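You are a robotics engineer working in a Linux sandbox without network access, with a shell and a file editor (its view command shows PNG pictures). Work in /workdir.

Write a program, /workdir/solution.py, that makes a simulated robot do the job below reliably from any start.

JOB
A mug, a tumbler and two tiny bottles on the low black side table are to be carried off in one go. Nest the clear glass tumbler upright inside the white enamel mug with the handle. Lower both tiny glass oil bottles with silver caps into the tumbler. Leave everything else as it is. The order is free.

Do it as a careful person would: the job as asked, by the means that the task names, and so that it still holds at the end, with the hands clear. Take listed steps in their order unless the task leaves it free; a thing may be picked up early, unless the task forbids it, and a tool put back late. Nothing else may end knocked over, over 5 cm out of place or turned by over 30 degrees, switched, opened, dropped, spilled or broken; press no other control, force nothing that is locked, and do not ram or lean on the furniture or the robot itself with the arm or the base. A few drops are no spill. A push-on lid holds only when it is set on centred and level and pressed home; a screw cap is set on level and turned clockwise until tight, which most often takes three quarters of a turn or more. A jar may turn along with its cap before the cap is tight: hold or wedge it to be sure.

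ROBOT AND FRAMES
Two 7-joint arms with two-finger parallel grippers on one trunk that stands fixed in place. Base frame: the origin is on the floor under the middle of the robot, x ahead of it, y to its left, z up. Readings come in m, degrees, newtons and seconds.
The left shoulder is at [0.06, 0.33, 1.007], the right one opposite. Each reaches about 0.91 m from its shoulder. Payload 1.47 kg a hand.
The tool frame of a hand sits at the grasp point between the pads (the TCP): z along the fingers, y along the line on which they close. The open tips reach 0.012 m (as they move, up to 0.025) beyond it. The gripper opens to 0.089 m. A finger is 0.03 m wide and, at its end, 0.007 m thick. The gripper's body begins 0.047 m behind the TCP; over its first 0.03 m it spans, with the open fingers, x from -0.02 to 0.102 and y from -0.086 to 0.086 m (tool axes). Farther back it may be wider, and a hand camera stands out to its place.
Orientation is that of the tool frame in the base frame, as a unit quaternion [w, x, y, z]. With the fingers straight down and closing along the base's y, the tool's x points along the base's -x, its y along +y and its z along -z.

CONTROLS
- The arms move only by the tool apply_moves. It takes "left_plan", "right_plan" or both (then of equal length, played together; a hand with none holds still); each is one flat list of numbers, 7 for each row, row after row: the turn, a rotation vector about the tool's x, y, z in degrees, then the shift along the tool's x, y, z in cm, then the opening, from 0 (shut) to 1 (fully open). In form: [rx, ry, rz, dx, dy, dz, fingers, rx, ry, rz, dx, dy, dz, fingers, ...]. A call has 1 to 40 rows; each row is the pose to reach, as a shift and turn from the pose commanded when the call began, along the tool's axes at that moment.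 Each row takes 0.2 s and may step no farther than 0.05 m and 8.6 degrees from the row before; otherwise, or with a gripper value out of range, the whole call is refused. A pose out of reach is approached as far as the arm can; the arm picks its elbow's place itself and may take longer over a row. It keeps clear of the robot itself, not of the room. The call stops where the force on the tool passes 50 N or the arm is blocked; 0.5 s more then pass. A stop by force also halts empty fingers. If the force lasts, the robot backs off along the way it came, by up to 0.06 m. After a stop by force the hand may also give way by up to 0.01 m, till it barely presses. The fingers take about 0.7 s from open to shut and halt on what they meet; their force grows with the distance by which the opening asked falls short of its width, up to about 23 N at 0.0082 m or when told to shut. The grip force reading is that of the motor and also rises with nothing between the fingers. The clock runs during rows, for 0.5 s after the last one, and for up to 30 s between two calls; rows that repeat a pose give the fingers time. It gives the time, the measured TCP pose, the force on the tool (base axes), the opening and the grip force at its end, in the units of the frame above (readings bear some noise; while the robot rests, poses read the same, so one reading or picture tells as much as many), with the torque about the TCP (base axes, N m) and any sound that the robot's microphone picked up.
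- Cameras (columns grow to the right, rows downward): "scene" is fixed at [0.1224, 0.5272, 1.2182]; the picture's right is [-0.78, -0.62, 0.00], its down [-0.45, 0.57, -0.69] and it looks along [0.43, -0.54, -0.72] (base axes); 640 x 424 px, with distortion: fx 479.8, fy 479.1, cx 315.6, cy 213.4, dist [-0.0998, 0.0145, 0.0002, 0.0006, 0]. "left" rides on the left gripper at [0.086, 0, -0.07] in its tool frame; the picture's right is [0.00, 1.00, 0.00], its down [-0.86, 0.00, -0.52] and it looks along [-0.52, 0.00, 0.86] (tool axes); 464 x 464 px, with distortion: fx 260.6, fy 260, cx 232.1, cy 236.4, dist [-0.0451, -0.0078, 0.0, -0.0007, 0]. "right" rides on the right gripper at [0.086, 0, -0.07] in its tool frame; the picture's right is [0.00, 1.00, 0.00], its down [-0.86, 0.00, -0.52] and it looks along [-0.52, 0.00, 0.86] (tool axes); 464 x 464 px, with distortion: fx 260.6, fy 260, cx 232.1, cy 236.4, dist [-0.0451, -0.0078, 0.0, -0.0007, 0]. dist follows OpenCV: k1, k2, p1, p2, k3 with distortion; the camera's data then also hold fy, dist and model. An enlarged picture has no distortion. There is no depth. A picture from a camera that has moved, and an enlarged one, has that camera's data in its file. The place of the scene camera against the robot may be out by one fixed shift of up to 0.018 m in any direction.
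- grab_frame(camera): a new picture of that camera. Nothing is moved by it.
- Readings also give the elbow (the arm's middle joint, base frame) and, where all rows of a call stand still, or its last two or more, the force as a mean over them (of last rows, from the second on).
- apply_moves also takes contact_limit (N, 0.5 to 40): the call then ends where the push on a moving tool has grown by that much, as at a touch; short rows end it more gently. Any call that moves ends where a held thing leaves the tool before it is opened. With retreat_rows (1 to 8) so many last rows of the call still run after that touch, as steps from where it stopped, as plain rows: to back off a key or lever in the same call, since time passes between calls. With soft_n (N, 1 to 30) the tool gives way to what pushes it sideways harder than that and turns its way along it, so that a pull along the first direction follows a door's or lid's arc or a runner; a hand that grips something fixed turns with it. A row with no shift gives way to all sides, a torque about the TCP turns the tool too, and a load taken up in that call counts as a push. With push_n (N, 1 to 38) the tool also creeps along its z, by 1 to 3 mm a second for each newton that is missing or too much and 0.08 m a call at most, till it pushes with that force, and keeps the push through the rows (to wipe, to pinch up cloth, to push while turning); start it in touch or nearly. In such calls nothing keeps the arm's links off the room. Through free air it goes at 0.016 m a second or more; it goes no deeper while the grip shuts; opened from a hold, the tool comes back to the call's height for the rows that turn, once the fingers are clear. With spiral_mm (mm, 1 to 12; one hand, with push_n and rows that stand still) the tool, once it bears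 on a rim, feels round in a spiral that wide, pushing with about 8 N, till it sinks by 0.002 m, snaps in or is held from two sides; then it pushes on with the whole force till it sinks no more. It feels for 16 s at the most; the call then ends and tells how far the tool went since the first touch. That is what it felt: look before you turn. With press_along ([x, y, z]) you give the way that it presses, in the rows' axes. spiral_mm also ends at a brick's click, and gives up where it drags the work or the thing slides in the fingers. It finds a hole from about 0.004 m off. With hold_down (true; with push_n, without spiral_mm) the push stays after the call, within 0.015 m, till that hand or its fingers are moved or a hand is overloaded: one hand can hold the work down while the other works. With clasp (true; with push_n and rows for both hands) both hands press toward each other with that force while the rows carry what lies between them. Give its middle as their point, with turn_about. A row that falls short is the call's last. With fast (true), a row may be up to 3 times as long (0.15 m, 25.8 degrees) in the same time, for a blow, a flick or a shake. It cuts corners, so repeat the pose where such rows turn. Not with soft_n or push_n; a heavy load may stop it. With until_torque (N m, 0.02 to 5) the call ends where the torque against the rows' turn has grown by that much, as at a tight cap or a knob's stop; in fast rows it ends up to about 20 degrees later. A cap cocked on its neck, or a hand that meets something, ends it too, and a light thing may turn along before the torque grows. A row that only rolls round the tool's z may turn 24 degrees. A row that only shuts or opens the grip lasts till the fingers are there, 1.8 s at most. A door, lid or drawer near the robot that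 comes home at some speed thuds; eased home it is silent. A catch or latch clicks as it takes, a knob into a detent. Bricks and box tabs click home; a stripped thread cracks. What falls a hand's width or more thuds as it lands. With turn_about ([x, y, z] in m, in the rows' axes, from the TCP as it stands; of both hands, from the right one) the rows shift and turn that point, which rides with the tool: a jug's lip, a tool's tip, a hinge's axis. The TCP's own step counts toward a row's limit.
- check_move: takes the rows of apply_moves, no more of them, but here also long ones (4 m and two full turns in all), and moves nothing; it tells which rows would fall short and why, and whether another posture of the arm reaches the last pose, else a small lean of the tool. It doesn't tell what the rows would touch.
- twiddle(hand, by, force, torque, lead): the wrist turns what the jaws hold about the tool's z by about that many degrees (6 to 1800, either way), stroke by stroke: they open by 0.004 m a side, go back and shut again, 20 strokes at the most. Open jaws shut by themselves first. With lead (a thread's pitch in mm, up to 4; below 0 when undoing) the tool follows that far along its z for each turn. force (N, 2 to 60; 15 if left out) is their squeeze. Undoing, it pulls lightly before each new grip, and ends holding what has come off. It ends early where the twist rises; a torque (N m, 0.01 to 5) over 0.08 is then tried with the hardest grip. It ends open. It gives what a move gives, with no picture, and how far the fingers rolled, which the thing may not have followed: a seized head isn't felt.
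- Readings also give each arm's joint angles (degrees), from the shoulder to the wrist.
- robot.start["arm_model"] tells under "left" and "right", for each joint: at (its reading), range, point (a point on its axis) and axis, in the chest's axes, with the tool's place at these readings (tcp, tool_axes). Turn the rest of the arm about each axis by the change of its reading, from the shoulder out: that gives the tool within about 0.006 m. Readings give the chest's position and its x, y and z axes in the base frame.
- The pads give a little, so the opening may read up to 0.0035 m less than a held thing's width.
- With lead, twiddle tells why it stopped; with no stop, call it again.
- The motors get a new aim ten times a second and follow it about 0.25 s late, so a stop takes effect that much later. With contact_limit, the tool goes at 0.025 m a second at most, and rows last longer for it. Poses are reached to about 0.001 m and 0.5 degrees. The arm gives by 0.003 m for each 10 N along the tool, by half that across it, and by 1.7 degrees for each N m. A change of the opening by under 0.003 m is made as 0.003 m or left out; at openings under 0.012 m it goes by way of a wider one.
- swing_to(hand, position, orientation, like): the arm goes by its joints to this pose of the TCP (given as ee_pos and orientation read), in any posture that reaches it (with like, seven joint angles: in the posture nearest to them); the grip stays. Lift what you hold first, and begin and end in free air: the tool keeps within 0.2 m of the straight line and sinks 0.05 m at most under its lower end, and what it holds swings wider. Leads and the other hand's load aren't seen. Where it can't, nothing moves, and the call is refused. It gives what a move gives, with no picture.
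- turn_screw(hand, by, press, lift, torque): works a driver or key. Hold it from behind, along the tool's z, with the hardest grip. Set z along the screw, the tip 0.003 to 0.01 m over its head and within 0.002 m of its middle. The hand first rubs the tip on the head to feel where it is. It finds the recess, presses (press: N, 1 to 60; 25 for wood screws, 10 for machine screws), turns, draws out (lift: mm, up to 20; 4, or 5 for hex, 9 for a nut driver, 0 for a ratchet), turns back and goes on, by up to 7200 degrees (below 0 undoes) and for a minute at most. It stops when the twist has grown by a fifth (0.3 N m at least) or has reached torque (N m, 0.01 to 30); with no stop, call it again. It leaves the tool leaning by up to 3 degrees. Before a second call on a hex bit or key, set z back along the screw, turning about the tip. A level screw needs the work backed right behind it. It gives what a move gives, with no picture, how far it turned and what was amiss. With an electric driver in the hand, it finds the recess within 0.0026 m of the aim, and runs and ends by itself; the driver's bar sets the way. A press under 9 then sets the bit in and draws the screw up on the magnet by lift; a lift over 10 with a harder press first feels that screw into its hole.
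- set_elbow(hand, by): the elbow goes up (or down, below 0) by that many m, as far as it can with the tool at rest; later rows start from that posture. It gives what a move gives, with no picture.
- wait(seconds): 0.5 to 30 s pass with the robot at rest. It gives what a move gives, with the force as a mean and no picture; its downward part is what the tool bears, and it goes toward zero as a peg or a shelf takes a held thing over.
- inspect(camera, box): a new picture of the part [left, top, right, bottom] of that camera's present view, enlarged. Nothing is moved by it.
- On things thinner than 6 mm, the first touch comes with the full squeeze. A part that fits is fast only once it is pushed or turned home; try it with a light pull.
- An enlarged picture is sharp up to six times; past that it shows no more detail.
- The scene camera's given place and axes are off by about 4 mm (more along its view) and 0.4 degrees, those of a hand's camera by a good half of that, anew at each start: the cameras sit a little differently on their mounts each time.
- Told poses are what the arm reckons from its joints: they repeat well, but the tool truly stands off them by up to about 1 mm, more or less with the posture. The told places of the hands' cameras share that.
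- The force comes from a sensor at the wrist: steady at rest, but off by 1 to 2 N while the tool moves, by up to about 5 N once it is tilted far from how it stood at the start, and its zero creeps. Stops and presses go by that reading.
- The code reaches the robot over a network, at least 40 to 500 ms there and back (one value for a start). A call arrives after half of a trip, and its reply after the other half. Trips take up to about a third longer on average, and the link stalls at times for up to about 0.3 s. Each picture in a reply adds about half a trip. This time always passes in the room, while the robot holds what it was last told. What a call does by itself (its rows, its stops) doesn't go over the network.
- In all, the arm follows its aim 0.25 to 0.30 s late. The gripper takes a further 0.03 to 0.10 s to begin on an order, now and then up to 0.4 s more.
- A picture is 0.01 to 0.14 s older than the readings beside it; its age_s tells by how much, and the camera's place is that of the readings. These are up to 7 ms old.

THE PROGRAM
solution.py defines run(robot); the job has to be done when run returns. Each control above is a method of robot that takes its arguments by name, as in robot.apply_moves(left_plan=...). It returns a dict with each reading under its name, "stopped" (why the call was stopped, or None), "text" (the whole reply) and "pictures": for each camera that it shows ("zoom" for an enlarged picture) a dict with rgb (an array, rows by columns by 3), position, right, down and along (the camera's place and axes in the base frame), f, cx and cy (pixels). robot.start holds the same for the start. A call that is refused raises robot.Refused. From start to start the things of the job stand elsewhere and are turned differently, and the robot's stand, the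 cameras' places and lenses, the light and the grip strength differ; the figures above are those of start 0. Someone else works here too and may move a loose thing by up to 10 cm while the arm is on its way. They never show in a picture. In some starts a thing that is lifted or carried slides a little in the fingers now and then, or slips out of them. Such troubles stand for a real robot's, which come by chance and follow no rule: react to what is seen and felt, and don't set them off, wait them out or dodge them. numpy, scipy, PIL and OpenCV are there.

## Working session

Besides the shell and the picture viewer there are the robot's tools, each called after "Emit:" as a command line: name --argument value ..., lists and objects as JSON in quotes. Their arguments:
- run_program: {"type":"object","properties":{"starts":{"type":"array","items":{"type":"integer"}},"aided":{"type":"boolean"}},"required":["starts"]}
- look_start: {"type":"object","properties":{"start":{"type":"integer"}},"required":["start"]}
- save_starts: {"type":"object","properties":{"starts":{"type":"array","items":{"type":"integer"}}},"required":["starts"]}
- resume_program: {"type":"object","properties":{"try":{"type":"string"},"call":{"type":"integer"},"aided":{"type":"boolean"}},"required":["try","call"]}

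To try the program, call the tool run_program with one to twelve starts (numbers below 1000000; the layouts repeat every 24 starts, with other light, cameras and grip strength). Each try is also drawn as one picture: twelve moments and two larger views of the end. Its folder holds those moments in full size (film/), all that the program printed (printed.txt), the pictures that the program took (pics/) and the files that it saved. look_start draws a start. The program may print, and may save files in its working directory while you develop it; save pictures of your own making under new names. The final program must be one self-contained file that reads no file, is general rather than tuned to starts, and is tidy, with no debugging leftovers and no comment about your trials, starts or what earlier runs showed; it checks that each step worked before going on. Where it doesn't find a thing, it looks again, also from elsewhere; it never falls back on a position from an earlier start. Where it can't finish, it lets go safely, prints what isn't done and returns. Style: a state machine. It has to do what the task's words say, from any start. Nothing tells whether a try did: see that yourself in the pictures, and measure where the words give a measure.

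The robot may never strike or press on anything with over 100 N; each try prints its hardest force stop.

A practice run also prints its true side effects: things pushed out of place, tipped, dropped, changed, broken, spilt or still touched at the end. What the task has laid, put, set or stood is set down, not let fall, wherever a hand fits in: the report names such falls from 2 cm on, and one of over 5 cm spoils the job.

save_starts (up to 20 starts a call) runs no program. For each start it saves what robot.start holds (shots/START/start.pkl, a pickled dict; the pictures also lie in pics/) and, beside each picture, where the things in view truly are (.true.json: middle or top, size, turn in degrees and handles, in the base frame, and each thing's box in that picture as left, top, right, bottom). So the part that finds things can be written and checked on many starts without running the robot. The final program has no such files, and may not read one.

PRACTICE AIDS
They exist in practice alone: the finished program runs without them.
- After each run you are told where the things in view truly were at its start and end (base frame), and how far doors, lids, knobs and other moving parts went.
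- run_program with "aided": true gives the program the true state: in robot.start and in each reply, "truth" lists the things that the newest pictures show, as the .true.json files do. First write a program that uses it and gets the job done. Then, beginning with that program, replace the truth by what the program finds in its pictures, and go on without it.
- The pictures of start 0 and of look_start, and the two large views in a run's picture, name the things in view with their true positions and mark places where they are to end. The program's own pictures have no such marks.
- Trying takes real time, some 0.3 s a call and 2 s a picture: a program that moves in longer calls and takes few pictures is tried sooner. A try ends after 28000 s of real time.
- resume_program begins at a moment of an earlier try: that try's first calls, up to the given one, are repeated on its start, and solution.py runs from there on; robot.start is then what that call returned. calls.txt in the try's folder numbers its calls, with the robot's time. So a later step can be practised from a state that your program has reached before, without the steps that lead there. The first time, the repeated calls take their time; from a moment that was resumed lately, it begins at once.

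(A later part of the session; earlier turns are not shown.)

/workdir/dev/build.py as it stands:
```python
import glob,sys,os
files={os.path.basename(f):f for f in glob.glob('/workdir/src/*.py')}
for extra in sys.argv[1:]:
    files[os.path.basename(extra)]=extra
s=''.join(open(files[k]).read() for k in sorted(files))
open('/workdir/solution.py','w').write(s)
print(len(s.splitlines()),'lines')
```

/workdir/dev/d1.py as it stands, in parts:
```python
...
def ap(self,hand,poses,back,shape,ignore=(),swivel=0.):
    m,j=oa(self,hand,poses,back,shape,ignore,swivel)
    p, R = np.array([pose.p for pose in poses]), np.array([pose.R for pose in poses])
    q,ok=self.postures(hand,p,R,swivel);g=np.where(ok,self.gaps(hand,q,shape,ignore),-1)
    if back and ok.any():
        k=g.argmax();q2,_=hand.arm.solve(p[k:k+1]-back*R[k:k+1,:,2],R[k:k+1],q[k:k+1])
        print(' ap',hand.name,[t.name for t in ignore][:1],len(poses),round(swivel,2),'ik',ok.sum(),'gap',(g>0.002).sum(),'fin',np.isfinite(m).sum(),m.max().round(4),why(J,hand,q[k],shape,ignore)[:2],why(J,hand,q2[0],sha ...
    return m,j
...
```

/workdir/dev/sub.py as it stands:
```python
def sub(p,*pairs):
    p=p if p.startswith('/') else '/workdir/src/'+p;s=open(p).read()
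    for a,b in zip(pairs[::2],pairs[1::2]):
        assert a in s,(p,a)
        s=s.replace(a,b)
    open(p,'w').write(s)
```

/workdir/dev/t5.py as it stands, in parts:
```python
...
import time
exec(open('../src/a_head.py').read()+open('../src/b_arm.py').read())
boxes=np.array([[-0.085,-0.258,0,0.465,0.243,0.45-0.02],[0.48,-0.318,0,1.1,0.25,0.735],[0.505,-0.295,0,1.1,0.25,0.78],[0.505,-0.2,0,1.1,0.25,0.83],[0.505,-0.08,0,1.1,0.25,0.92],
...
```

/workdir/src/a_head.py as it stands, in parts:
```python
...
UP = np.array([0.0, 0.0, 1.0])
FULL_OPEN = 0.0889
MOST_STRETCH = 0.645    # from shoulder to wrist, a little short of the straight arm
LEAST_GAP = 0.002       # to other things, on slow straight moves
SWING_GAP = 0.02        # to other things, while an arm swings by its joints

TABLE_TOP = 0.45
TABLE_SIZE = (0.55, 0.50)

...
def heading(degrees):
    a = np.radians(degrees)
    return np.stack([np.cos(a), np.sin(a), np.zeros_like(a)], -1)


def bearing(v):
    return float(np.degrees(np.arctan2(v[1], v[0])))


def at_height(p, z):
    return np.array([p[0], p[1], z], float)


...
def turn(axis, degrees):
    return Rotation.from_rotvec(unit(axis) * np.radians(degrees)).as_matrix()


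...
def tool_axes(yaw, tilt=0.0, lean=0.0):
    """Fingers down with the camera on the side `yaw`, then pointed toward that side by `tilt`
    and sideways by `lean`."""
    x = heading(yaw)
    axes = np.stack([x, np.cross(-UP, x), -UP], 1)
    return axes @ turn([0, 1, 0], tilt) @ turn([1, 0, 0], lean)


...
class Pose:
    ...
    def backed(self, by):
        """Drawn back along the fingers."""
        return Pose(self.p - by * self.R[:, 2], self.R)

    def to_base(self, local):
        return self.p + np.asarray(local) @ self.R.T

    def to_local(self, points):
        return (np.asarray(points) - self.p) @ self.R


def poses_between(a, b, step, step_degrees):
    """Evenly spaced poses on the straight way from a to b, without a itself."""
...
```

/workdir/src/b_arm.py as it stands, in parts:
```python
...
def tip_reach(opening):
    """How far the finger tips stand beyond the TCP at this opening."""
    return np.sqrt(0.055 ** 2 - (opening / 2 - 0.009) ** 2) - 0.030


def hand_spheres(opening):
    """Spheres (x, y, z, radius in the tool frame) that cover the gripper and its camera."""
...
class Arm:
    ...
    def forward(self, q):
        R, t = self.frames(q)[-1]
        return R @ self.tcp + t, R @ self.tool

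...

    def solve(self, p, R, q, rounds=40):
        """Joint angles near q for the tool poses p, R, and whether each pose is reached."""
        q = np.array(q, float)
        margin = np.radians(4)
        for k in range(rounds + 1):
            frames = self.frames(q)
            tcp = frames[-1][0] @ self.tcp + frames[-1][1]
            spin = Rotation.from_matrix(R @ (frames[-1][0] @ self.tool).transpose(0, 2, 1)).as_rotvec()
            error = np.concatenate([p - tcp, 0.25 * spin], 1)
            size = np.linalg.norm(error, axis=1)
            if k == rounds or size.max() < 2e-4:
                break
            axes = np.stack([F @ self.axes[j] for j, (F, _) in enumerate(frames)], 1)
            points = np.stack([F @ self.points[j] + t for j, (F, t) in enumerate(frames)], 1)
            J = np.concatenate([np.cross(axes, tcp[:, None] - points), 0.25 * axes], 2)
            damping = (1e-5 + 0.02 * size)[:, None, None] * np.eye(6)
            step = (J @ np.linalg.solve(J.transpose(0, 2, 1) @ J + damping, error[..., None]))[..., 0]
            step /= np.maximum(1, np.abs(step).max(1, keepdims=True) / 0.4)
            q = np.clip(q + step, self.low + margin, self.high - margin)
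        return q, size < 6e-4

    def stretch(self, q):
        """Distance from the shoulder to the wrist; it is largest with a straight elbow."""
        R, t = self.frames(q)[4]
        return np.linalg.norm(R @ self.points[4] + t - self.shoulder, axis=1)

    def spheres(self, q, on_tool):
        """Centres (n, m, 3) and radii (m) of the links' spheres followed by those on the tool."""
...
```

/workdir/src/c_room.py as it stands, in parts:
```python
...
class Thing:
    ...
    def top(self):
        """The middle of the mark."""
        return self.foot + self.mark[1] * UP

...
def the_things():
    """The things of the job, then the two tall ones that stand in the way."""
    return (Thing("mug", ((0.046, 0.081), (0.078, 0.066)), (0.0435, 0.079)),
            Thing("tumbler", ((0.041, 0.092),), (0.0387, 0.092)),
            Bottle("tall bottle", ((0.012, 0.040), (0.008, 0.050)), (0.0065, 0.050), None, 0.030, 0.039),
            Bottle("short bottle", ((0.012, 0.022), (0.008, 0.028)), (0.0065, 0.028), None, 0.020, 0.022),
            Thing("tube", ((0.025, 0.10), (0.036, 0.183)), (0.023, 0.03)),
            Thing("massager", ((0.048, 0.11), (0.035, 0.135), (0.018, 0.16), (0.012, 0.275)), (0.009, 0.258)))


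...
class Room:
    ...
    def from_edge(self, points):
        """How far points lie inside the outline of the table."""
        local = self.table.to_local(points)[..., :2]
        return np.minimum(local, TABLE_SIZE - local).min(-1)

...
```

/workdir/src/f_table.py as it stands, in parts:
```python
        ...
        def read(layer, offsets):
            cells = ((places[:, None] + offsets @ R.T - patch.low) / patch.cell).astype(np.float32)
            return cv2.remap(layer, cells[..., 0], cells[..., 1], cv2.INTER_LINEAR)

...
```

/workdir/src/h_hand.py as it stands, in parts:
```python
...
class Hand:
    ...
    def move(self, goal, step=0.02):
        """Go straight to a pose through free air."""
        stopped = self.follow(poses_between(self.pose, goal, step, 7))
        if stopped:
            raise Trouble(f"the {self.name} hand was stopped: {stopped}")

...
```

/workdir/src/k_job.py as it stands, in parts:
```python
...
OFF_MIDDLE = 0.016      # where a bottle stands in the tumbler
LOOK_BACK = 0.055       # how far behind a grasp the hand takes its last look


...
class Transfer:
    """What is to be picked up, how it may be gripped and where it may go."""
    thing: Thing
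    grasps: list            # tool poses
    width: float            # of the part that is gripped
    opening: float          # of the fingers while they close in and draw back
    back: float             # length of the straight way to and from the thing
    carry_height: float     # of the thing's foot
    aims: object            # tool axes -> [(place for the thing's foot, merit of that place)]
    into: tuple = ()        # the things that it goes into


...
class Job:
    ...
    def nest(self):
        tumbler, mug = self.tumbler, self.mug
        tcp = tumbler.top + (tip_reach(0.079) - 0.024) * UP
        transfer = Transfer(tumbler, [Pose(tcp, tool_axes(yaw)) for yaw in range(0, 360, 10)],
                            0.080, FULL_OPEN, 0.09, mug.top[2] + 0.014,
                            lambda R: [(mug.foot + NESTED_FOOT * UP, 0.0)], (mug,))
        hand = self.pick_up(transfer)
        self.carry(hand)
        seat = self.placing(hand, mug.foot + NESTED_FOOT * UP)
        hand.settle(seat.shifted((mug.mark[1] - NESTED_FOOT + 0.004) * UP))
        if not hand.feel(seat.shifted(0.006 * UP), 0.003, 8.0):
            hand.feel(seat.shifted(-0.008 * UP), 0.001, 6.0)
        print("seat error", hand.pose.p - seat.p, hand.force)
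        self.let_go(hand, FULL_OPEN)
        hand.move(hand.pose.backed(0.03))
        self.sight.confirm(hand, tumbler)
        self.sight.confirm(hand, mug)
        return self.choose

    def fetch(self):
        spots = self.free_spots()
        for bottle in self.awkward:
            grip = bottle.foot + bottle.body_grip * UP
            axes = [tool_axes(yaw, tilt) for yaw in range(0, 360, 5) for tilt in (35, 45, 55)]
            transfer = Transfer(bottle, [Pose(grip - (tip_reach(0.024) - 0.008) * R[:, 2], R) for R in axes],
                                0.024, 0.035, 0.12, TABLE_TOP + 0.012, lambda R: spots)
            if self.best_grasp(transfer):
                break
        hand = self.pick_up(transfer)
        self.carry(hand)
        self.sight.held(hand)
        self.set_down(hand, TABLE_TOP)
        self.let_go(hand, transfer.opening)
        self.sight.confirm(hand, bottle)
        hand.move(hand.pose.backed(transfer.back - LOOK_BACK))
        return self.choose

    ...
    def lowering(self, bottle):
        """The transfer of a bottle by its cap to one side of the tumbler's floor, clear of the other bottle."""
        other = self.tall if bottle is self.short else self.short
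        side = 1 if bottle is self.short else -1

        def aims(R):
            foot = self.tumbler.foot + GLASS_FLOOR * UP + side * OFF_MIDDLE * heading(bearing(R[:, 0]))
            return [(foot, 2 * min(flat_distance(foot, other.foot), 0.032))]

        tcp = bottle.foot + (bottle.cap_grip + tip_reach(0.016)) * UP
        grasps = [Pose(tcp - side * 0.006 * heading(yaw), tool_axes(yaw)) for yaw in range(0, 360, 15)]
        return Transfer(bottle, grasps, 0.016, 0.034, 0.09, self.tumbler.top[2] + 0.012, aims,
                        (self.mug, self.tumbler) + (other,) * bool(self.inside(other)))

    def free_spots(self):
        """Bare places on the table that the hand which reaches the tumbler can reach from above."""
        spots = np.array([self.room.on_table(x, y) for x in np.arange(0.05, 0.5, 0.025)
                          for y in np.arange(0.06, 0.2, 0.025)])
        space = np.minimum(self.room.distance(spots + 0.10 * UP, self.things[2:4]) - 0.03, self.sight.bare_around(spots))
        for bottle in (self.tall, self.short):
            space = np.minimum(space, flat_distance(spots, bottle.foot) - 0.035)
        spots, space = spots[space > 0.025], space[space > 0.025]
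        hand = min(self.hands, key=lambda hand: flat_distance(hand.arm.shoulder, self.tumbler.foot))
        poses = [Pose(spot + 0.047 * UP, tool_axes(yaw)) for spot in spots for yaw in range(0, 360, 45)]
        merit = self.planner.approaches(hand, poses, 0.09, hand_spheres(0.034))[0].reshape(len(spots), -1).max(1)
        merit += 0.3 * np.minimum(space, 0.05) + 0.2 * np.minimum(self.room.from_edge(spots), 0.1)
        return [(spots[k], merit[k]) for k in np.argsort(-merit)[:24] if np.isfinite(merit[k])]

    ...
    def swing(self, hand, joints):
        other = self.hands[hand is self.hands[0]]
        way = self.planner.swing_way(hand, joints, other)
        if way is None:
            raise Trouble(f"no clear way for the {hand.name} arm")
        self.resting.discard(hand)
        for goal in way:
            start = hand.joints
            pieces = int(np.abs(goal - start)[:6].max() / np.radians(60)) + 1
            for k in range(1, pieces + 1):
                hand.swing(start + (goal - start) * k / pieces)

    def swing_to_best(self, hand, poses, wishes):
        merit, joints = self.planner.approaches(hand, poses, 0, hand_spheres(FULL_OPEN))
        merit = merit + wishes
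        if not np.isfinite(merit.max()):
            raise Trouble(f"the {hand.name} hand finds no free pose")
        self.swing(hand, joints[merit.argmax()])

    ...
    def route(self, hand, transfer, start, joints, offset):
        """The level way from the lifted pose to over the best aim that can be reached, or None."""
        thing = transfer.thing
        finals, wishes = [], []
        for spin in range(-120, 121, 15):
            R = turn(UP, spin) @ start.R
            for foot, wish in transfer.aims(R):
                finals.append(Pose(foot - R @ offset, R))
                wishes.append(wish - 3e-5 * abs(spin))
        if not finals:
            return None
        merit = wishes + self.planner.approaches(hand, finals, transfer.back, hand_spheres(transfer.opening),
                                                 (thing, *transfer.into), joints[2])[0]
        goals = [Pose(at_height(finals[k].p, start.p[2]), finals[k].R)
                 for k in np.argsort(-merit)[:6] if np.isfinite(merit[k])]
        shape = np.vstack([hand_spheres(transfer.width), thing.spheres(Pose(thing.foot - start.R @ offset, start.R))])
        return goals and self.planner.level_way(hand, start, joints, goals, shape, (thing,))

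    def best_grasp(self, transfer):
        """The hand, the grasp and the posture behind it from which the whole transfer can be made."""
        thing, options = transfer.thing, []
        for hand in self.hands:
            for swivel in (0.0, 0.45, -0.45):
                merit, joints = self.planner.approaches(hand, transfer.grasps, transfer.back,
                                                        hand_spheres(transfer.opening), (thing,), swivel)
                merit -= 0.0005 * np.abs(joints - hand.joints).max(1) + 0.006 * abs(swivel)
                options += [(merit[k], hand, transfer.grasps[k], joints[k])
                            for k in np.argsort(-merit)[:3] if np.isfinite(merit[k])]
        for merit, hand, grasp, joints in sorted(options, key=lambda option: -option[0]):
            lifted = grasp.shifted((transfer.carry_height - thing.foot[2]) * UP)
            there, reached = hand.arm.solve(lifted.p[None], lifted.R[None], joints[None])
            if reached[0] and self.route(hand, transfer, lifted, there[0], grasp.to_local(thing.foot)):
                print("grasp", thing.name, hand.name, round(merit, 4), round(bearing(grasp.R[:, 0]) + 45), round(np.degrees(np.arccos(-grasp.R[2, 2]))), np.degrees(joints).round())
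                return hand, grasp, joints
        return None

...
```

```bash
cd /workdir/src
cat > i_plan.py <<'E'
# ---------------------------------------------------------------- planning

class Planner:
    """Finds postures and ways for a hand that keep clear of the room and of the other arm.
    A `shape` is the list of spheres on the tool; `ignore` names things that it may touch."""

    def __init__(self, room):
        self.room = room
        self.random = np.random.default_rng(0)

    def gaps(self, hand, joints, shape, ignore=(), other=None):
        """For each posture, the least distance to the room and, if it is given, to the other arm."""
        centres, radii = hand.arm.spheres(joints, shape)
        distance = self.room.distance(centres, ignore)
        if other:
            theirs, sizes = other.arm.spheres(other.joints[None], hand_spheres(other.opening))
            for centre, size in zip(theirs[0][sizes > 0.011], sizes[sizes > 0.011]):
                distance = np.minimum(distance, np.linalg.norm(centres - centre, axis=-1) - size - 0.03)
        return (distance - radii).min(1)

    def postures(self, hand, p, R, shape, ignore=(), swivel=0.0):
        """Elbow-up postures for the poses p, R with the third joint at `swivel`, and their gaps
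        (-inf where a pose is out of reach)."""
        arm = hand.arm
        seeds = np.tile([0.0, 1.0, swivel, 1.9, 0, 0.2, 0], (len(p), 1))
        now, wanted = (tcp - 0.25 * axes[:, :, 2] - arm.shoulder for tcp, axes in (arm.forward(seeds), (p, R)))
        seeds[:, 0] = (np.arctan2(wanted[:, 1], wanted[:, 0]) - np.arctan2(now[:, 1], now[:, 0])) * arm.axes[0][2]
        spin = Rotation.from_matrix(arm.forward(seeds)[1].transpose(0, 2, 1) @ R).as_quat(canonical=True)
        seeds[:, 6] = 2 * np.arctan2(spin[:, 2], spin[:, 3]) * np.sign(arm.axes[6] @ arm.tool[:, 2])
        joints, reached = arm.solve(p, R, seeds, held=2)
        gap = np.full(len(p), -np.inf)
        gap[reached] = self.gaps(hand, joints[reached], shape, ignore)
        return joints, gap

    def straight(self, hand, joints, shift, shape, ignore):
        """Shift the tool from each posture. Returns the postures at the end, the least gaps on the
        way and the gaps at the end."""
        p, R = hand.arm.forward(joints)
        least = np.full(len(p), np.inf)
        for share in (1 / 3, 2 / 3, 1):
            joints, reached = hand.arm.solve(p + share * shift, R, joints)
            last = np.where(reached, self.gaps(hand, joints, shape, ignore), -np.inf)
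            least = np.minimum(least, last)
        return joints, least, last

    def ways_out(self, hand, joints, shape, ignore=()):
        """From each posture, the best straight shift into air free enough for a swing. Returns the
        postures at the ends and the least gaps on the ways (-inf where there is none)."""
        ends, gap, merit = joints.copy(), np.full(len(joints), -np.inf), np.full(len(joints), -np.inf)
        for shift in 0.07 * np.vstack([UP, UP + heading(np.arange(0, 360, 45.0))]):
            todo = np.flatnonzero(merit < 1.5 * SWING_GAP)
            if len(todo):
                there, least, last = self.straight(hand, joints[todo], shift, shape, ignore)
                rating = np.where(last > SWING_GAP, least + 0.1 * last, -np.inf)
                better = rating > merit[todo]
                chosen = todo[better]
                ends[chosen], gap[chosen], merit[chosen] = there[better], least[better], rating[better]
        return ends, gap

    def approaches(self, hand, poses, shape, ignore=(), swivel=0.0):
        """Rate the ways to the poses from free air; each ends along the fingers. Returns their
        merits (-inf where there is none) and the postures in which they begin."""
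        p, R = np.array([pose.p for pose in poses]), np.array([pose.R for pose in poses])
        joints, gap = self.postures(hand, p, R, shape, ignore, swivel)
        strain = (np.maximum(hand.arm.stretch(joints) - 0.62, 0) / 5
                  + np.maximum(np.abs(joints[:, 6]) - np.radians(110), 0) / 100)
        live = np.flatnonzero(gap > LEAST_GAP)
        if len(live):
            behind, near, _ = self.straight(hand, joints[live], -LOOK_BACK * R[live, :, 2], shape, ignore)
            joints[live], far = self.ways_out(hand, behind, shape, ignore)
            gap[live] = np.minimum(gap[live], np.minimum(near, far))
        return np.where(gap > LEAST_GAP, np.minimum(gap, SWING_GAP) - strain, -np.inf), joints

    def swing_way(self, hand, goal, other):
        """Postures that take the empty hand to `goal` along straight lines in joint space, or None."""
        start, shape = hand.joints, hand_spheres(hand.opening)

        def least_gap(a, b, steps=24):
            joints = (a + (b - a) * np.linspace(0, 1, steps)[:, None, None]).reshape(-1, 7)
            return self.gaps(hand, joints, shape, other=other).reshape(steps, -1).min(0)

        needed = min(SWING_GAP, least_gap(start, goal, 2)[0] - 0.002)
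        if least_gap(start, goal)[0] > needed:
            return [goal]
        for spread in (0.15, 0.25, 0.4, 0.4, 0.6, 0.6):
            vias = start + (goal - start) * self.random.random((150, 1))
            vias += spread * self.random.normal(size=vias.shape) * [1, 1, 0.3, 1, 0.3, 0.7, 1]
            vias = np.clip(vias, hand.arm.low + 0.2, hand.arm.high - 0.2)
            vias = vias[(hand.arm.stretch(vias) < MOST_STRETCH) & (least_gap(vias, vias, 1) > 2 * SWING_GAP)]
            if len(vias):
                vias = vias[np.minimum(least_gap(start, vias), least_gap(vias, goal)) > needed]
            if len(vias):
                length = np.linalg.norm(vias - start, axis=1) + np.linalg.norm(vias - goal, axis=1)
                return [vias[length.argmin()], goal]
        return None

    def can_follow(self, hand, joints, poses, shape, ignore):
        """Whether the arm, from this posture, gets through the poses without touching anything."""
        way = [joints]
        for pose in poses:
            solved, reached = hand.arm.solve(pose.p[None], pose.R[None], way[-1][None], held=2)
            if not reached[0]:
                return False
            way.append(solved[0])
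        return self.gaps(hand, np.array(way[1:]), shape, ignore).min() > 0

    def level_way(self, hand, start, joints, goals, merits, shape, ignore):
        """A way over the table to one of the goals that only shifts level and turns about the
        vertical, so that what is held stays upright; None if there is none."""
        cell, spins = 0.015, np.arange(-SPINS, SPINS + 1, 15.0)
        table = self.room.table
        origin = table.to_local(start.p)
        ends = table.to_local([pose.p for pose in [start, *goals]])
        xs, ys = (np.arange(origin[k] % cell, ends[:, k].max() + 0.05, cell) for k in (0, 1))
        S, X, Y = np.meshgrid(spins, xs, ys, indexing="ij")
        p = table.to_base(np.column_stack([X.ravel(), Y.ravel(), np.full(X.size, origin[2])]))
        R = Rotation.from_rotvec(S.reshape(-1, 1) * UP, degrees=True).as_matrix() @ start.R
        postures, gap = self.postures(hand, p, R, shape, ignore, joints[2])
        gap = np.minimum(gap, self.room.from_edge(p) - 0.012)
        gap = np.minimum(gap, (MOST_STRETCH - hand.arm.stretch(postures)) * 2)
        toll = (1 + (0.015 / np.clip(gap, 0.0002, 0.03)) ** 2).reshape(S.shape)

        def node(pose):
            x, y, _ = table.to_local(pose.p)
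            spin = bearing((pose.R @ start.R.T)[:, 0])
            return np.ravel_multi_index([np.abs(axis - value).argmin() for axis, value in
                                         ((spins, spin), (xs, x), (ys, y))], S.shape)

        cost, before = dijkstra(grid_graph(toll), directed=False, indices=node(start), return_predecessors=True)
        for k in np.argsort(2e-5 * cost[[node(goal) for goal in goals]] - merits)[:8]:
            nodes = [node(goals[k])]
            while before[nodes[0]] >= 0:
                nodes.insert(0, before[nodes[0]])
            track = np.column_stack([p[nodes], S.ravel()[nodes]])
            track = ndimage.convolve1d(track, [0.2, 0.6, 0.2], axis=0)
            way = [start]
            for pose in [Pose(row[:3], turn(UP, row[3]) @ start.R) for row in track[1:-1]] + [goals[k]]:
                way += poses_between(way[-1], pose, 0.022, 7.6)
            if self.can_follow(hand, joints, way[1:], shape, ignore):
                return way[1:]
        return None


def grid_graph(toll):
    """The graph that joins each cell of a 3-D grid to its neighbours, weighted by length and toll."""
    index = np.arange(toll.size).reshape(toll.shape)
    tails, heads, weights = [], [], []
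    for step in itertools.product((-1, 0, 1), repeat=3):
        if step > (0, 0, 0):
            a = tuple(slice(max(-d, 0), n - max(d, 0)) for d, n in zip(step, toll.shape))
            b = tuple(slice(max(d, 0), n - max(-d, 0)) for d, n in zip(step, toll.shape))
            tails.append(index[a].ravel())
            heads.append(index[b].ravel())
            weights.append((np.linalg.norm(step) * (toll[a] + toll[b])).ravel())
    return coo_matrix((np.concatenate(weights), (np.concatenate(tails), np.concatenate(heads))),
                      (toll.size, toll.size)).tocsr()


E
cd ../dev; python3 - <<'E'
from sub import sub
s=open('/workdir/src/b_arm.py').read()
a=s.index('    def solve(');b=s.index('    def stretch(')
s=s[:a]+'''    def solve(self, p, R, q, held=None):
        """Joint angles near q for the tool poses p, R, and whether each pose is reached.
        The joint `held` keeps its angle."""
        q, margin = np.array(q, float), np.radians(4)
        reached, todo = np.zeros(len(q), bool), np.arange(len(q))
        for _ in range(24):
            frames = self.frames(q[todo])
            tcp = frames[-1][0] @ self.tcp + frames[-1][1]
            spin = Rotation.from_matrix(R[todo] @ (frames[-1][0] @ self.tool).transpose(0, 2, 1)).as_rotvec()
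            error = np.concatenate([p[todo] - tcp, 0.25 * spin], 1)
            size = np.linalg.norm(error, axis=1)
            axes = np.stack([F @ self.axes[j] * (j != held) for j, (F, _) in enumerate(frames)], 1)
            points = np.stack([F @ self.points[j] + t for j, (F, t) in enumerate(frames)], 1)
            J = np.concatenate([np.cross(axes, tcp[:, None] - points), 0.25 * axes], 2)
            damping = (1e-5 + 0.02 * size)[:, None, None] * np.eye(6)
            step = (J @ np.linalg.solve(J.transpose(0, 2, 1) @ J + damping, error[..., None]))[..., 0]
            step /= np.maximum(1, np.abs(step).max(1, keepdims=True) / 0.4)
            q[todo] = np.clip(q[todo] + step, self.low + margin, self.high - margin)
            reached[todo] = size < 5e-4
            todo = todo[size >= 5e-4]
            if not len(todo):
                break
        return q, reached & (self.stretch(q) < MOST_STRETCH)

'''+s[b:]
open('/workdir/src/b_arm.py','w').write(s)
sub('a_head.py','''SWING_GAP = 0.02        # to other things, while an arm swings by its joints
''','''SWING_GAP = 0.02        # to other things, while an arm swings by its joints
LOOK_BACK = 0.05        # how far behind a grasp the hand takes its last look
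SPINS = 105             # degrees by which a carried thing may be turned, either way
''')
sub('c_room.py','((0.025, 0.10), (0.036, 0.183))','((0.026, 0.06), (0.030, 0.11), (0.033, 0.145), (0.036, 0.183))')
sub('k_job.py','''LOOK_BACK = 0.055       # how far behind a grasp the hand takes its last look
''','','''    back: float             # length of the straight way to and from the thing
''','',
'''        tcp = tumbler.top + (tip_reach(0.079) - 0.024) * UP
        transfer = Transfer(tumbler, [Pose(tcp, tool_axes(yaw)) for yaw in range(0, 360, 10)],
                            0.080, FULL_OPEN, 0.09, mug.top[2] + 0.014,''','''        grasps = [Pose(tumbler.top - 0.023 * UP, tool_axes(yaw, tilt)).backed(tip_reach(0.079))
                  for yaw in range(0, 360, 10) for tilt in (0, -12, 12)]
        transfer = Transfer(tumbler, grasps, 0.080, FULL_OPEN, mug.top[2] + 0.014,''',
'0.024, 0.035, 0.12, TABLE_TOP','0.024, 0.035, TABLE_TOP',
'''        hand.move(hand.pose.backed(transfer.back - LOOK_BACK))
''','',
'0.016, 0.034, 0.09, self','0.016, 0.034, self',
'approaches(hand, poses, 0.09, hand_spheres(0.034))','approaches(hand, poses, hand_spheres(0.034))',
'''        merit, joints = self.planner.approaches(hand, poses, 0, hand_spheres(FULL_OPEN))
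        merit = merit + wishes
''','''        p, R = np.array([pose.p for pose in poses]), np.array([pose.R for pose in poses])
        joints, gap = self.planner.postures(hand, p, R, hand_spheres(FULL_OPEN))
        merit = np.where(gap > SWING_GAP, np.minimum(gap, 2 * SWING_GAP) + wishes, -np.inf)
''',
'''        other = self.hands[hand is self.hands[0]]
        way = self''','''        other = self.hands[hand is self.hands[0]]
        shape = hand_spheres(hand.opening)
        if self.planner.gaps(hand, hand.joints[None], shape)[0] < SWING_GAP:
            ends, gap = self.planner.ways_out(hand, hand.joints[None], shape)
            if gap[0] > -np.inf:
                hand.move(hand.arm.pose(ends[0]))
        way = self''',
'for spin in range(-120, 121, 15):','for spin in range(-SPINS, SPINS + 1, 15):',
'''        if not finals:
            return None
        merit = wishes + self.planner.approaches(hand, finals, transfer.back, hand_spheres(transfer.opening),
                                                 (thing, *transfer.into), joints[2])[0]
        goals = [Pose(at_height(finals[k].p, start.p[2]), finals[k].R)
                 for k in np.argsort(-merit)[:6] if np.isfinite(merit[k])]
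''','''        merits = wishes + self.planner.approaches(hand, finals, hand_spheres(transfer.opening),
                                                  (thing, *transfer.into), joints[2])[0]
        goals = [Pose(at_height(final.p, start.p[2]), final.R) for final, merit in zip(finals, merits) if merit > -np.inf]
''','level_way(hand, start, joints, goals, shape, (thing,))','level_way(hand, start, joints, goals, merits[merits > -np.inf], shape, (thing,))',
'''transfer.grasps, transfer.back,
                                                        hand_spheres(transfer.opening), (thing,), swivel)
                merit -= 0.0005 * np.abs(joints - hand.joints).max(1) + 0.006 * abs(swivel)
''','''transfer.grasps, hand_spheres(transfer.opening),
                                                        (thing,), swivel)
                merit -= 0.0005 * np.abs(joints - hand.joints).max(1) + 0.004 * abs(swivel)
                merit -= [0.004 * np.hypot(*grasp.R[:2, 2]) * (thing is self.tumbler) for grasp in transfer.grasps]
''','lifted.R[None], joints[None])','lifted.R[None], joints[None], held=2)','wish - 3e-5 * abs(spin)','wish')
E
python3 build.py stub/j_sight.py; (timeout 550 python3 fake.py 0 1 3 5 > o1.txt 2>&1 & timeout 550 python3 fake.py 6 9 10 18 >o2.txt 2>&1; wait); cat o1.txt o2.txt | grep -v "^grip\|^set down\|^seat\|^bottle over" | uniq
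```

```text
1120 lines
=== start 0
grasp tumbler left 0.0198 -75 0 [ 24.  43.   0. 114.  -0.  23. -96.]
grasp tall bottle right 0.0046 80 45 [ 15.  69.  -7. 117. -26. -53.   4.]
grasp tall bottle left 0.0194 90 0 [ 26.  43.   0. 120.  -0.  17.  71.]
grasp short bottle right 0.0142 50 45 [ 19.  70.   6. 117.  19. -53.  -4.]
grasp tall bottle left 0.0194 90 0 [ 26.  43.   0. 120.  -0.  17.  71.]
grasp short bottle left 0.0193 60 0 [ 36.  44.   0. 124.  -0.  12.  51.]
grasp tall bottle left 0.0197 30 0 [ 26.  43.   0. 119.  -0.  18.  11.]
ssGsGssGsssGsGsGsmmmmmmmmmmmmmmsssssmmmmmmmmZmmmmsssmmmmmmmmZmmmmsssssmmmmmmmmmmmmmmmmsmmmmmmmmmmmmmmmms 21.2
=== start 1
grasp tumbler left 0.0193 -25 0 [ 22.  29.  -0. 148.   0.   4. -48.]
grasp tall bottle right 0.0047 80 45 [ 35.  69.   2. 111.   3. -45.  -3.]
grasp tall bottle left 0.0194 90 0 [  9.  33.  -0. 147.   0.  -0.  54.]
grasp short bottle left 0.0076 50 45 [ 27.  86.  35.  84.  56. -63. -40.]
fetch: no way to carry the short bottle
ssGssGssGssssGsGsGsmmmmmmmmmmmmmmsssssmmmmmmmmZmmmmsssssssmmmmmm 19.4
=== start 3
grasp tumbler left 0.0177 -25 0 [ 82.  49. -38. 119.  58.  33. -68.]
grasp tall bottle right 0.003 80 45 [-10.  71.   6. 104. -41. -38.  -2.]
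grasp tall bottle left 0.0174 60 0 [ 59.  56. -32. 104.  50.  35.  11.]
grasp short bottle right 0.0121 50 45 [ 32.  76. -27. 108.  -8. -45.  37.]
grasp tall bottle left 0.0174 60 0 [ 59.  56. -32. 104.  50.  35.  11.]
grasp short bottle left 0.0175 60 0 [ 84.  50. -36. 132.  81.  27.  -5.]
grasp tall bottle left 0.018 -60 0 [ 64.  60. -32.  95.  48.  39. -99.]
sssGsGssGssssGsGssGsmmmmmmmmmmmmmmsssssmmmmmmmmZmmmmssmmmmmmmmmZmmmmsssssmmmmmmmmmmmmmmmsmmmmmmmmmmmmmmmss 24.0
=== start 5
grasp tumbler left 0.0197 -75 0 [ 22.  37.  -0. 128.   0.  16. -98.]
grasp tall bottle right 0.0046 80 45 [ 20.  68.  -4. 123. -17. -56.   1.]
grasp tall bottle left 0.0194 90 0 [ 22.  37.   0. 135.  -0.   8.  67.]
grasp short bottle right 0.012 55 55 [ 28.  80.   2. 116.  17. -70.   3.]
grasp tall bottle left 0.0194 90 0 [ 22.  37.   0. 135.  -0.   8.  67.]
grasp short bottle left 0.0194 -15 0 [ 23.  37.  -0. 145.  -4.  -2. -33.]
grasp tall bottle left 0.0198 -45 0 [ 24.  37.   0. 135.  -0.   8. -66.]
ssGssGssGsssGsGsGsmmmmmmmmmmmmmmsssssmmmmmmmmZmmmmmssmmmmmmmmZmmmmssssssmmmmmmmmmmmmmmmsmmmmmmmmmmmmmmmss 24.8
=== start 6
grasp tumbler left 0.0196 -55 0 [ 16.  25.   0. 164.  -0.  -8. -84.]
grasp tall bottle right 0.0047 80 45 [ 40.  70.   6. 111.  12. -47.  -8.]
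grasp tall bottle left 0.0191 120 0 [ 32.  41.  -0. 124.   1.  15. 106.]
fetch: no hand can take the short bottle to where it belongs
mssGssGssGssssGsGsGsmmmmmmmmmmmmmmsssssmmmmmmmmZmmmm 50.2
=== start 9
grasp tumbler left 0.0186 -75 0 [ 35.  53.  -0.  92.   0.  35. -85.]
fetch: no hand can take the short bottle to where it belongs
sssGssGssGssssGsGsGsmmmmmmmmmmmmmm 8.6
=== start 10
grasp tumbler left 0.0188 85 12 [ -6.  29.  20. 160. -38.   0.  90.]
grasp tall bottle right 0.0046 80 45 [ 35.  68.  -0. 128.  -1. -61.   0.]
grasp tall bottle left 0.0194 30 0 [ 13.  33.  -0. 149.  -0.  -2.  -2.]
grasp short bottle right 0.014 50 45 [ 42.  70.   8. 120.  40. -58.   1.]
grasp tall bottle left 0.0194 30 0 [ 13.  33.  -0. 149.  -0.  -2.  -2.]
grasp short bottle left 0.0194 -45 0 [ 28.  35.  -0. 156.  -0. -12. -62.]
lower: no clear way for the right arm
ssGssGssGsssGsGssGsmmmmmmmmmmmmmmmsssssmmmmmmmmZmmmmmssmmmmmmmmZmmmm 19.5
=== start 18
grasp tumbler left 0.0196 -85 0 [ 40.  28.  -0. 151.  -0.   1. -90.]
grasp tall bottle right 0.0037 80 55 [ 27.  78.  -3. 121.  -9. -74.  -0.]
grasp tall bottle left 0.0194 -15 0 [ 36.  33.  -0. 149.  -0.  -1. -24.]
grasp short bottle right 0.0138 50 45 [ 34.  70.   7. 120.  32. -57.   0.]
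grasp tall bottle left 0.0194 -15 0 [ 36.  33.  -0. 149.  -0.  -1. -24.]
grasp short bottle left 0.0194 0 0 [ 16.  38.   0. 142.  -0.   0. -29.]
grasp tall bottle left 0.0196 -30 0 [ 36.  33.  -0. 149.  -0.  -2. -39.]
ssGssGssGsssGsGsGsmmmmmmmmmmmmmmssssssmmmmmmmmZmmmmsssmmmmmmmmZmmmmmsssssmmmmmmmmmmmmmmmsmmmmmmmmmmmmmmmss 21.8
```

Emit:
run_program --starts '[0]' --aided true

```text
start 0: the program ran to its end; ended at 57 s after 29 calls; force stops 0; side effects: none; picture: runs/008_start0/film.png
truly, at the start (base frame, m): tumbler middle [0.535, 0.117, 0.496], turned 36.0 degrees; enamel mug middle [0.456, 0.293, 0.49], turned 135.0 degrees; small oil bottle middle [0.682, -0.117, 0.461], turned -135.0 degrees; small oil bottle middle [0.665, -0.078, 0.47], turned -135.0 degrees; mixer channel one fader middle [0.711, -0.241, 0.786], slid to 0.045 (shut 0.0, open 0.06); mixer channel one pan knob middle [0.759, -0.193, 0.81], turned to -0.0 degrees (shut -135.0, open 135.0); mixer channel two fader middle [0.731, -0.26, 0.786], slid to 0.045 (shut 0.0, open 0.06); mixer channel one bass knob middle [0.782, -0.17, 0.82], turned to -0.0 degrees (shut -135.0, open 135.0); mixer channel two pan knob middle [0.778, -0.213, 0.81], turned to -0.0 degrees (shut -135.0, open 135.0); mixer channel one mid knob middle [0.805, -0.147, 0.83], turned to -0.0 degrees (shut -135.0, open 135.0); mixer channel two bass knob middle [0.801, -0.189, 0.82], turned to -0.0 degrees (shut -135.0, open 135.0); mixer channel three pan knob middle [0.798, -0.232, 0.81], turned to -0.0 degrees (shut -135.0, open 135.0); wire head massager middle [0.726, -0.04, 0.585], turned -135.0 degrees; mixer channel two mid knob middle [0.825, -0.166, 0.83], turned to -0.0 degrees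 (shut -135.0, open 135.0); mixer channel one treble knob middle [0.829, -0.123, 0.841], turned to -0.0 degrees (shut -135.0, open 135.0); mixer channel three bass knob middle [0.821, -0.209, 0.82], turned to -0.0 degrees (shut -135.0, open 135.0)
truly, at the end (base frame, m): tumbler middle [0.538, 0.115, 0.496], turned 34.0 degrees; enamel mug middle [0.456, 0.293, 0.49], turned 135.0 degrees; small oil bottle middle [0.682, -0.117, 0.461], turned -135.0 degrees; small oil bottle middle [0.665, -0.078, 0.47], turned -135.0 degrees; hand cream tube middle [0.543, -0.019, 0.553], turned -75.0 degrees; handset cord middle [0.582, 0.196, 0.462]; phone handset middle [0.693, 0.178, 0.586], turned -47.0 degrees; hand cream cap middle [0.543, -0.019, 0.462], turned -75.0 degrees; memory stick middle [0.405, 0.163, 0.454], turned -25.0 degrees; desk phone star key middle [0.711, 0.095, 0.506], slid to -0.0 (shut 0.0, open 0.002); desk phone seven key middle [0.722, 0.105, 0.522], slid to -0.0 (shut 0.0, open 0.002); cable marker middle [0.389, 0.142, 0.452], turned -115.0 degrees; desk phone four key middle [0.732, 0.115, 0.537], slid to -0.0 (shut 0.0, open 0.002); desk phone one key middle [0.742, 0.124, 0.553], slid to -0.0 (shut 0.0, open 0.002); desk phone zero key middle [0.728, 0.078, 0.506], slid to -0.0 (shut 0.0, open 0.002); desk phone eight key middle [0.738, 0.087, 0.522], slid to -0.0 (shut 0.0, open 0.002)
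truly, parts that move: mixer channel one fader slides from 0 (shut) to 60 (open) mm: 45 at the start, 45 to 45 on the way, 45 at the end; mixer channel one pan knob turns from -135 (shut) to 135 (open) degrees: -0 at the start, -0 to -0 on the way, -0 at the end; mixer channel two fader slides from 0 (shut) to 60 (open) mm: 45 at the start, 45 to 45 on the way, 45 at the end; mixer channel one bass knob turns from -135 (shut) to 135 (open) degrees: -0 at the start, -0 to -0 on the way, -0 at the end; mixer channel two pan knob turns from -135 (shut) to 135 (open) degrees: -0 at the start, -0 to -0 on the way, -0 at the end; mixer channel one mid knob turns from -135 (shut) to 135 (open) degrees: -0 at the start, -0 to -0 on the way, -0 at the end; mixer channel two bass knob turns from -135 (shut) to 135 (open) degrees: -0 at the start, -0 to -0 on the way, -0 at the end; mixer channel three pan knob turns from -135 (shut) to 135 (open) degrees: -0 at the start, -0 to -0 on the way, -0 at the end
grasp tumbler left 0.0198 125 0 [ 24.  43.   0. 114.  -0.  23. 104.]
confirm tumbler [0. 0. 0.] tilt 0
grip 0.0792 22.4 [-1.1  0.5  0.3] [ 0.00000000e+00  2.00000000e-04 -6.84389072e-05]
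nest: the left hand was stopped: stopped in row 5 (left hand): the held thing left the tool; the commanded pose is now the measured one
```

```bash
cd /workdir/runs/008_start0; cat calls.txt; ls . pics film; cat printed.txt
```

```text
1 3.9 s swing_to
2 10.2 s swing_to
3 10.5 s grab_frame
4 14.2 s swing_to
5 14.5 s grab_frame
6 17.0 s swing_to
7 19.2 s swing_to
8 19.5 s grab_frame
9 22.7 s swing_to
10 25.7 s swing_to
11 28.1 s swing_to
12 30.3 s swing_to
13 30.6 s grab_frame
14 34.3 s swing_to
15 34.6 s grab_frame
16 38.4 s swing_to
17 38.8 s grab_frame
18 42.0 s swing_to
19 43.7 s apply_moves
20 44.0 s inspect
21 45.4 s apply_moves
22 46.5 s apply_moves
23 47.6 s apply_moves
24 50.2 s apply_moves
25 51.3 s apply_moves
26 52.4 s apply_moves
27 53.4 s apply_moves
28 55.5 s apply_moves
29 57.2 s apply_moves
.:
calls.txt
film
film.png
pics
printed.txt
solution.py

film:
00_0s.png
01_10s.png
02_17s.png
03_17s.png
04_23s.png
05_28s.png
06_34s.png
07_42s.png
08_48s.png
09_48s.png
10_53s.png
11_57s.png

pics:
000_left.json
000_left.png
000_right.json
000_right.png
000_scene.json
000_scene.png
004_right.json
004_right.png
006_right.json
006_right.png
010_right.json
010_right.png
017_left.json
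017_left.png
020_left.json
020_left.png
022_left.json
022_left.png
026_zoom.json
026_zoom.png
grasp tumbler left 0.0198 125 0 [ 24.  43.   0. 114.  -0.  23. 104.]
confirm tumbler [0. 0. 0.] tilt 0
grip 0.0792 22.4 [-1.1  0.5  0.3] [ 0.00000000e+00  2.00000000e-04 -6.84389072e-05]
nest: the left hand was stopped: stopped in row 5 (left hand): the held thing left the tool; the commanded pose is now the measured one
```

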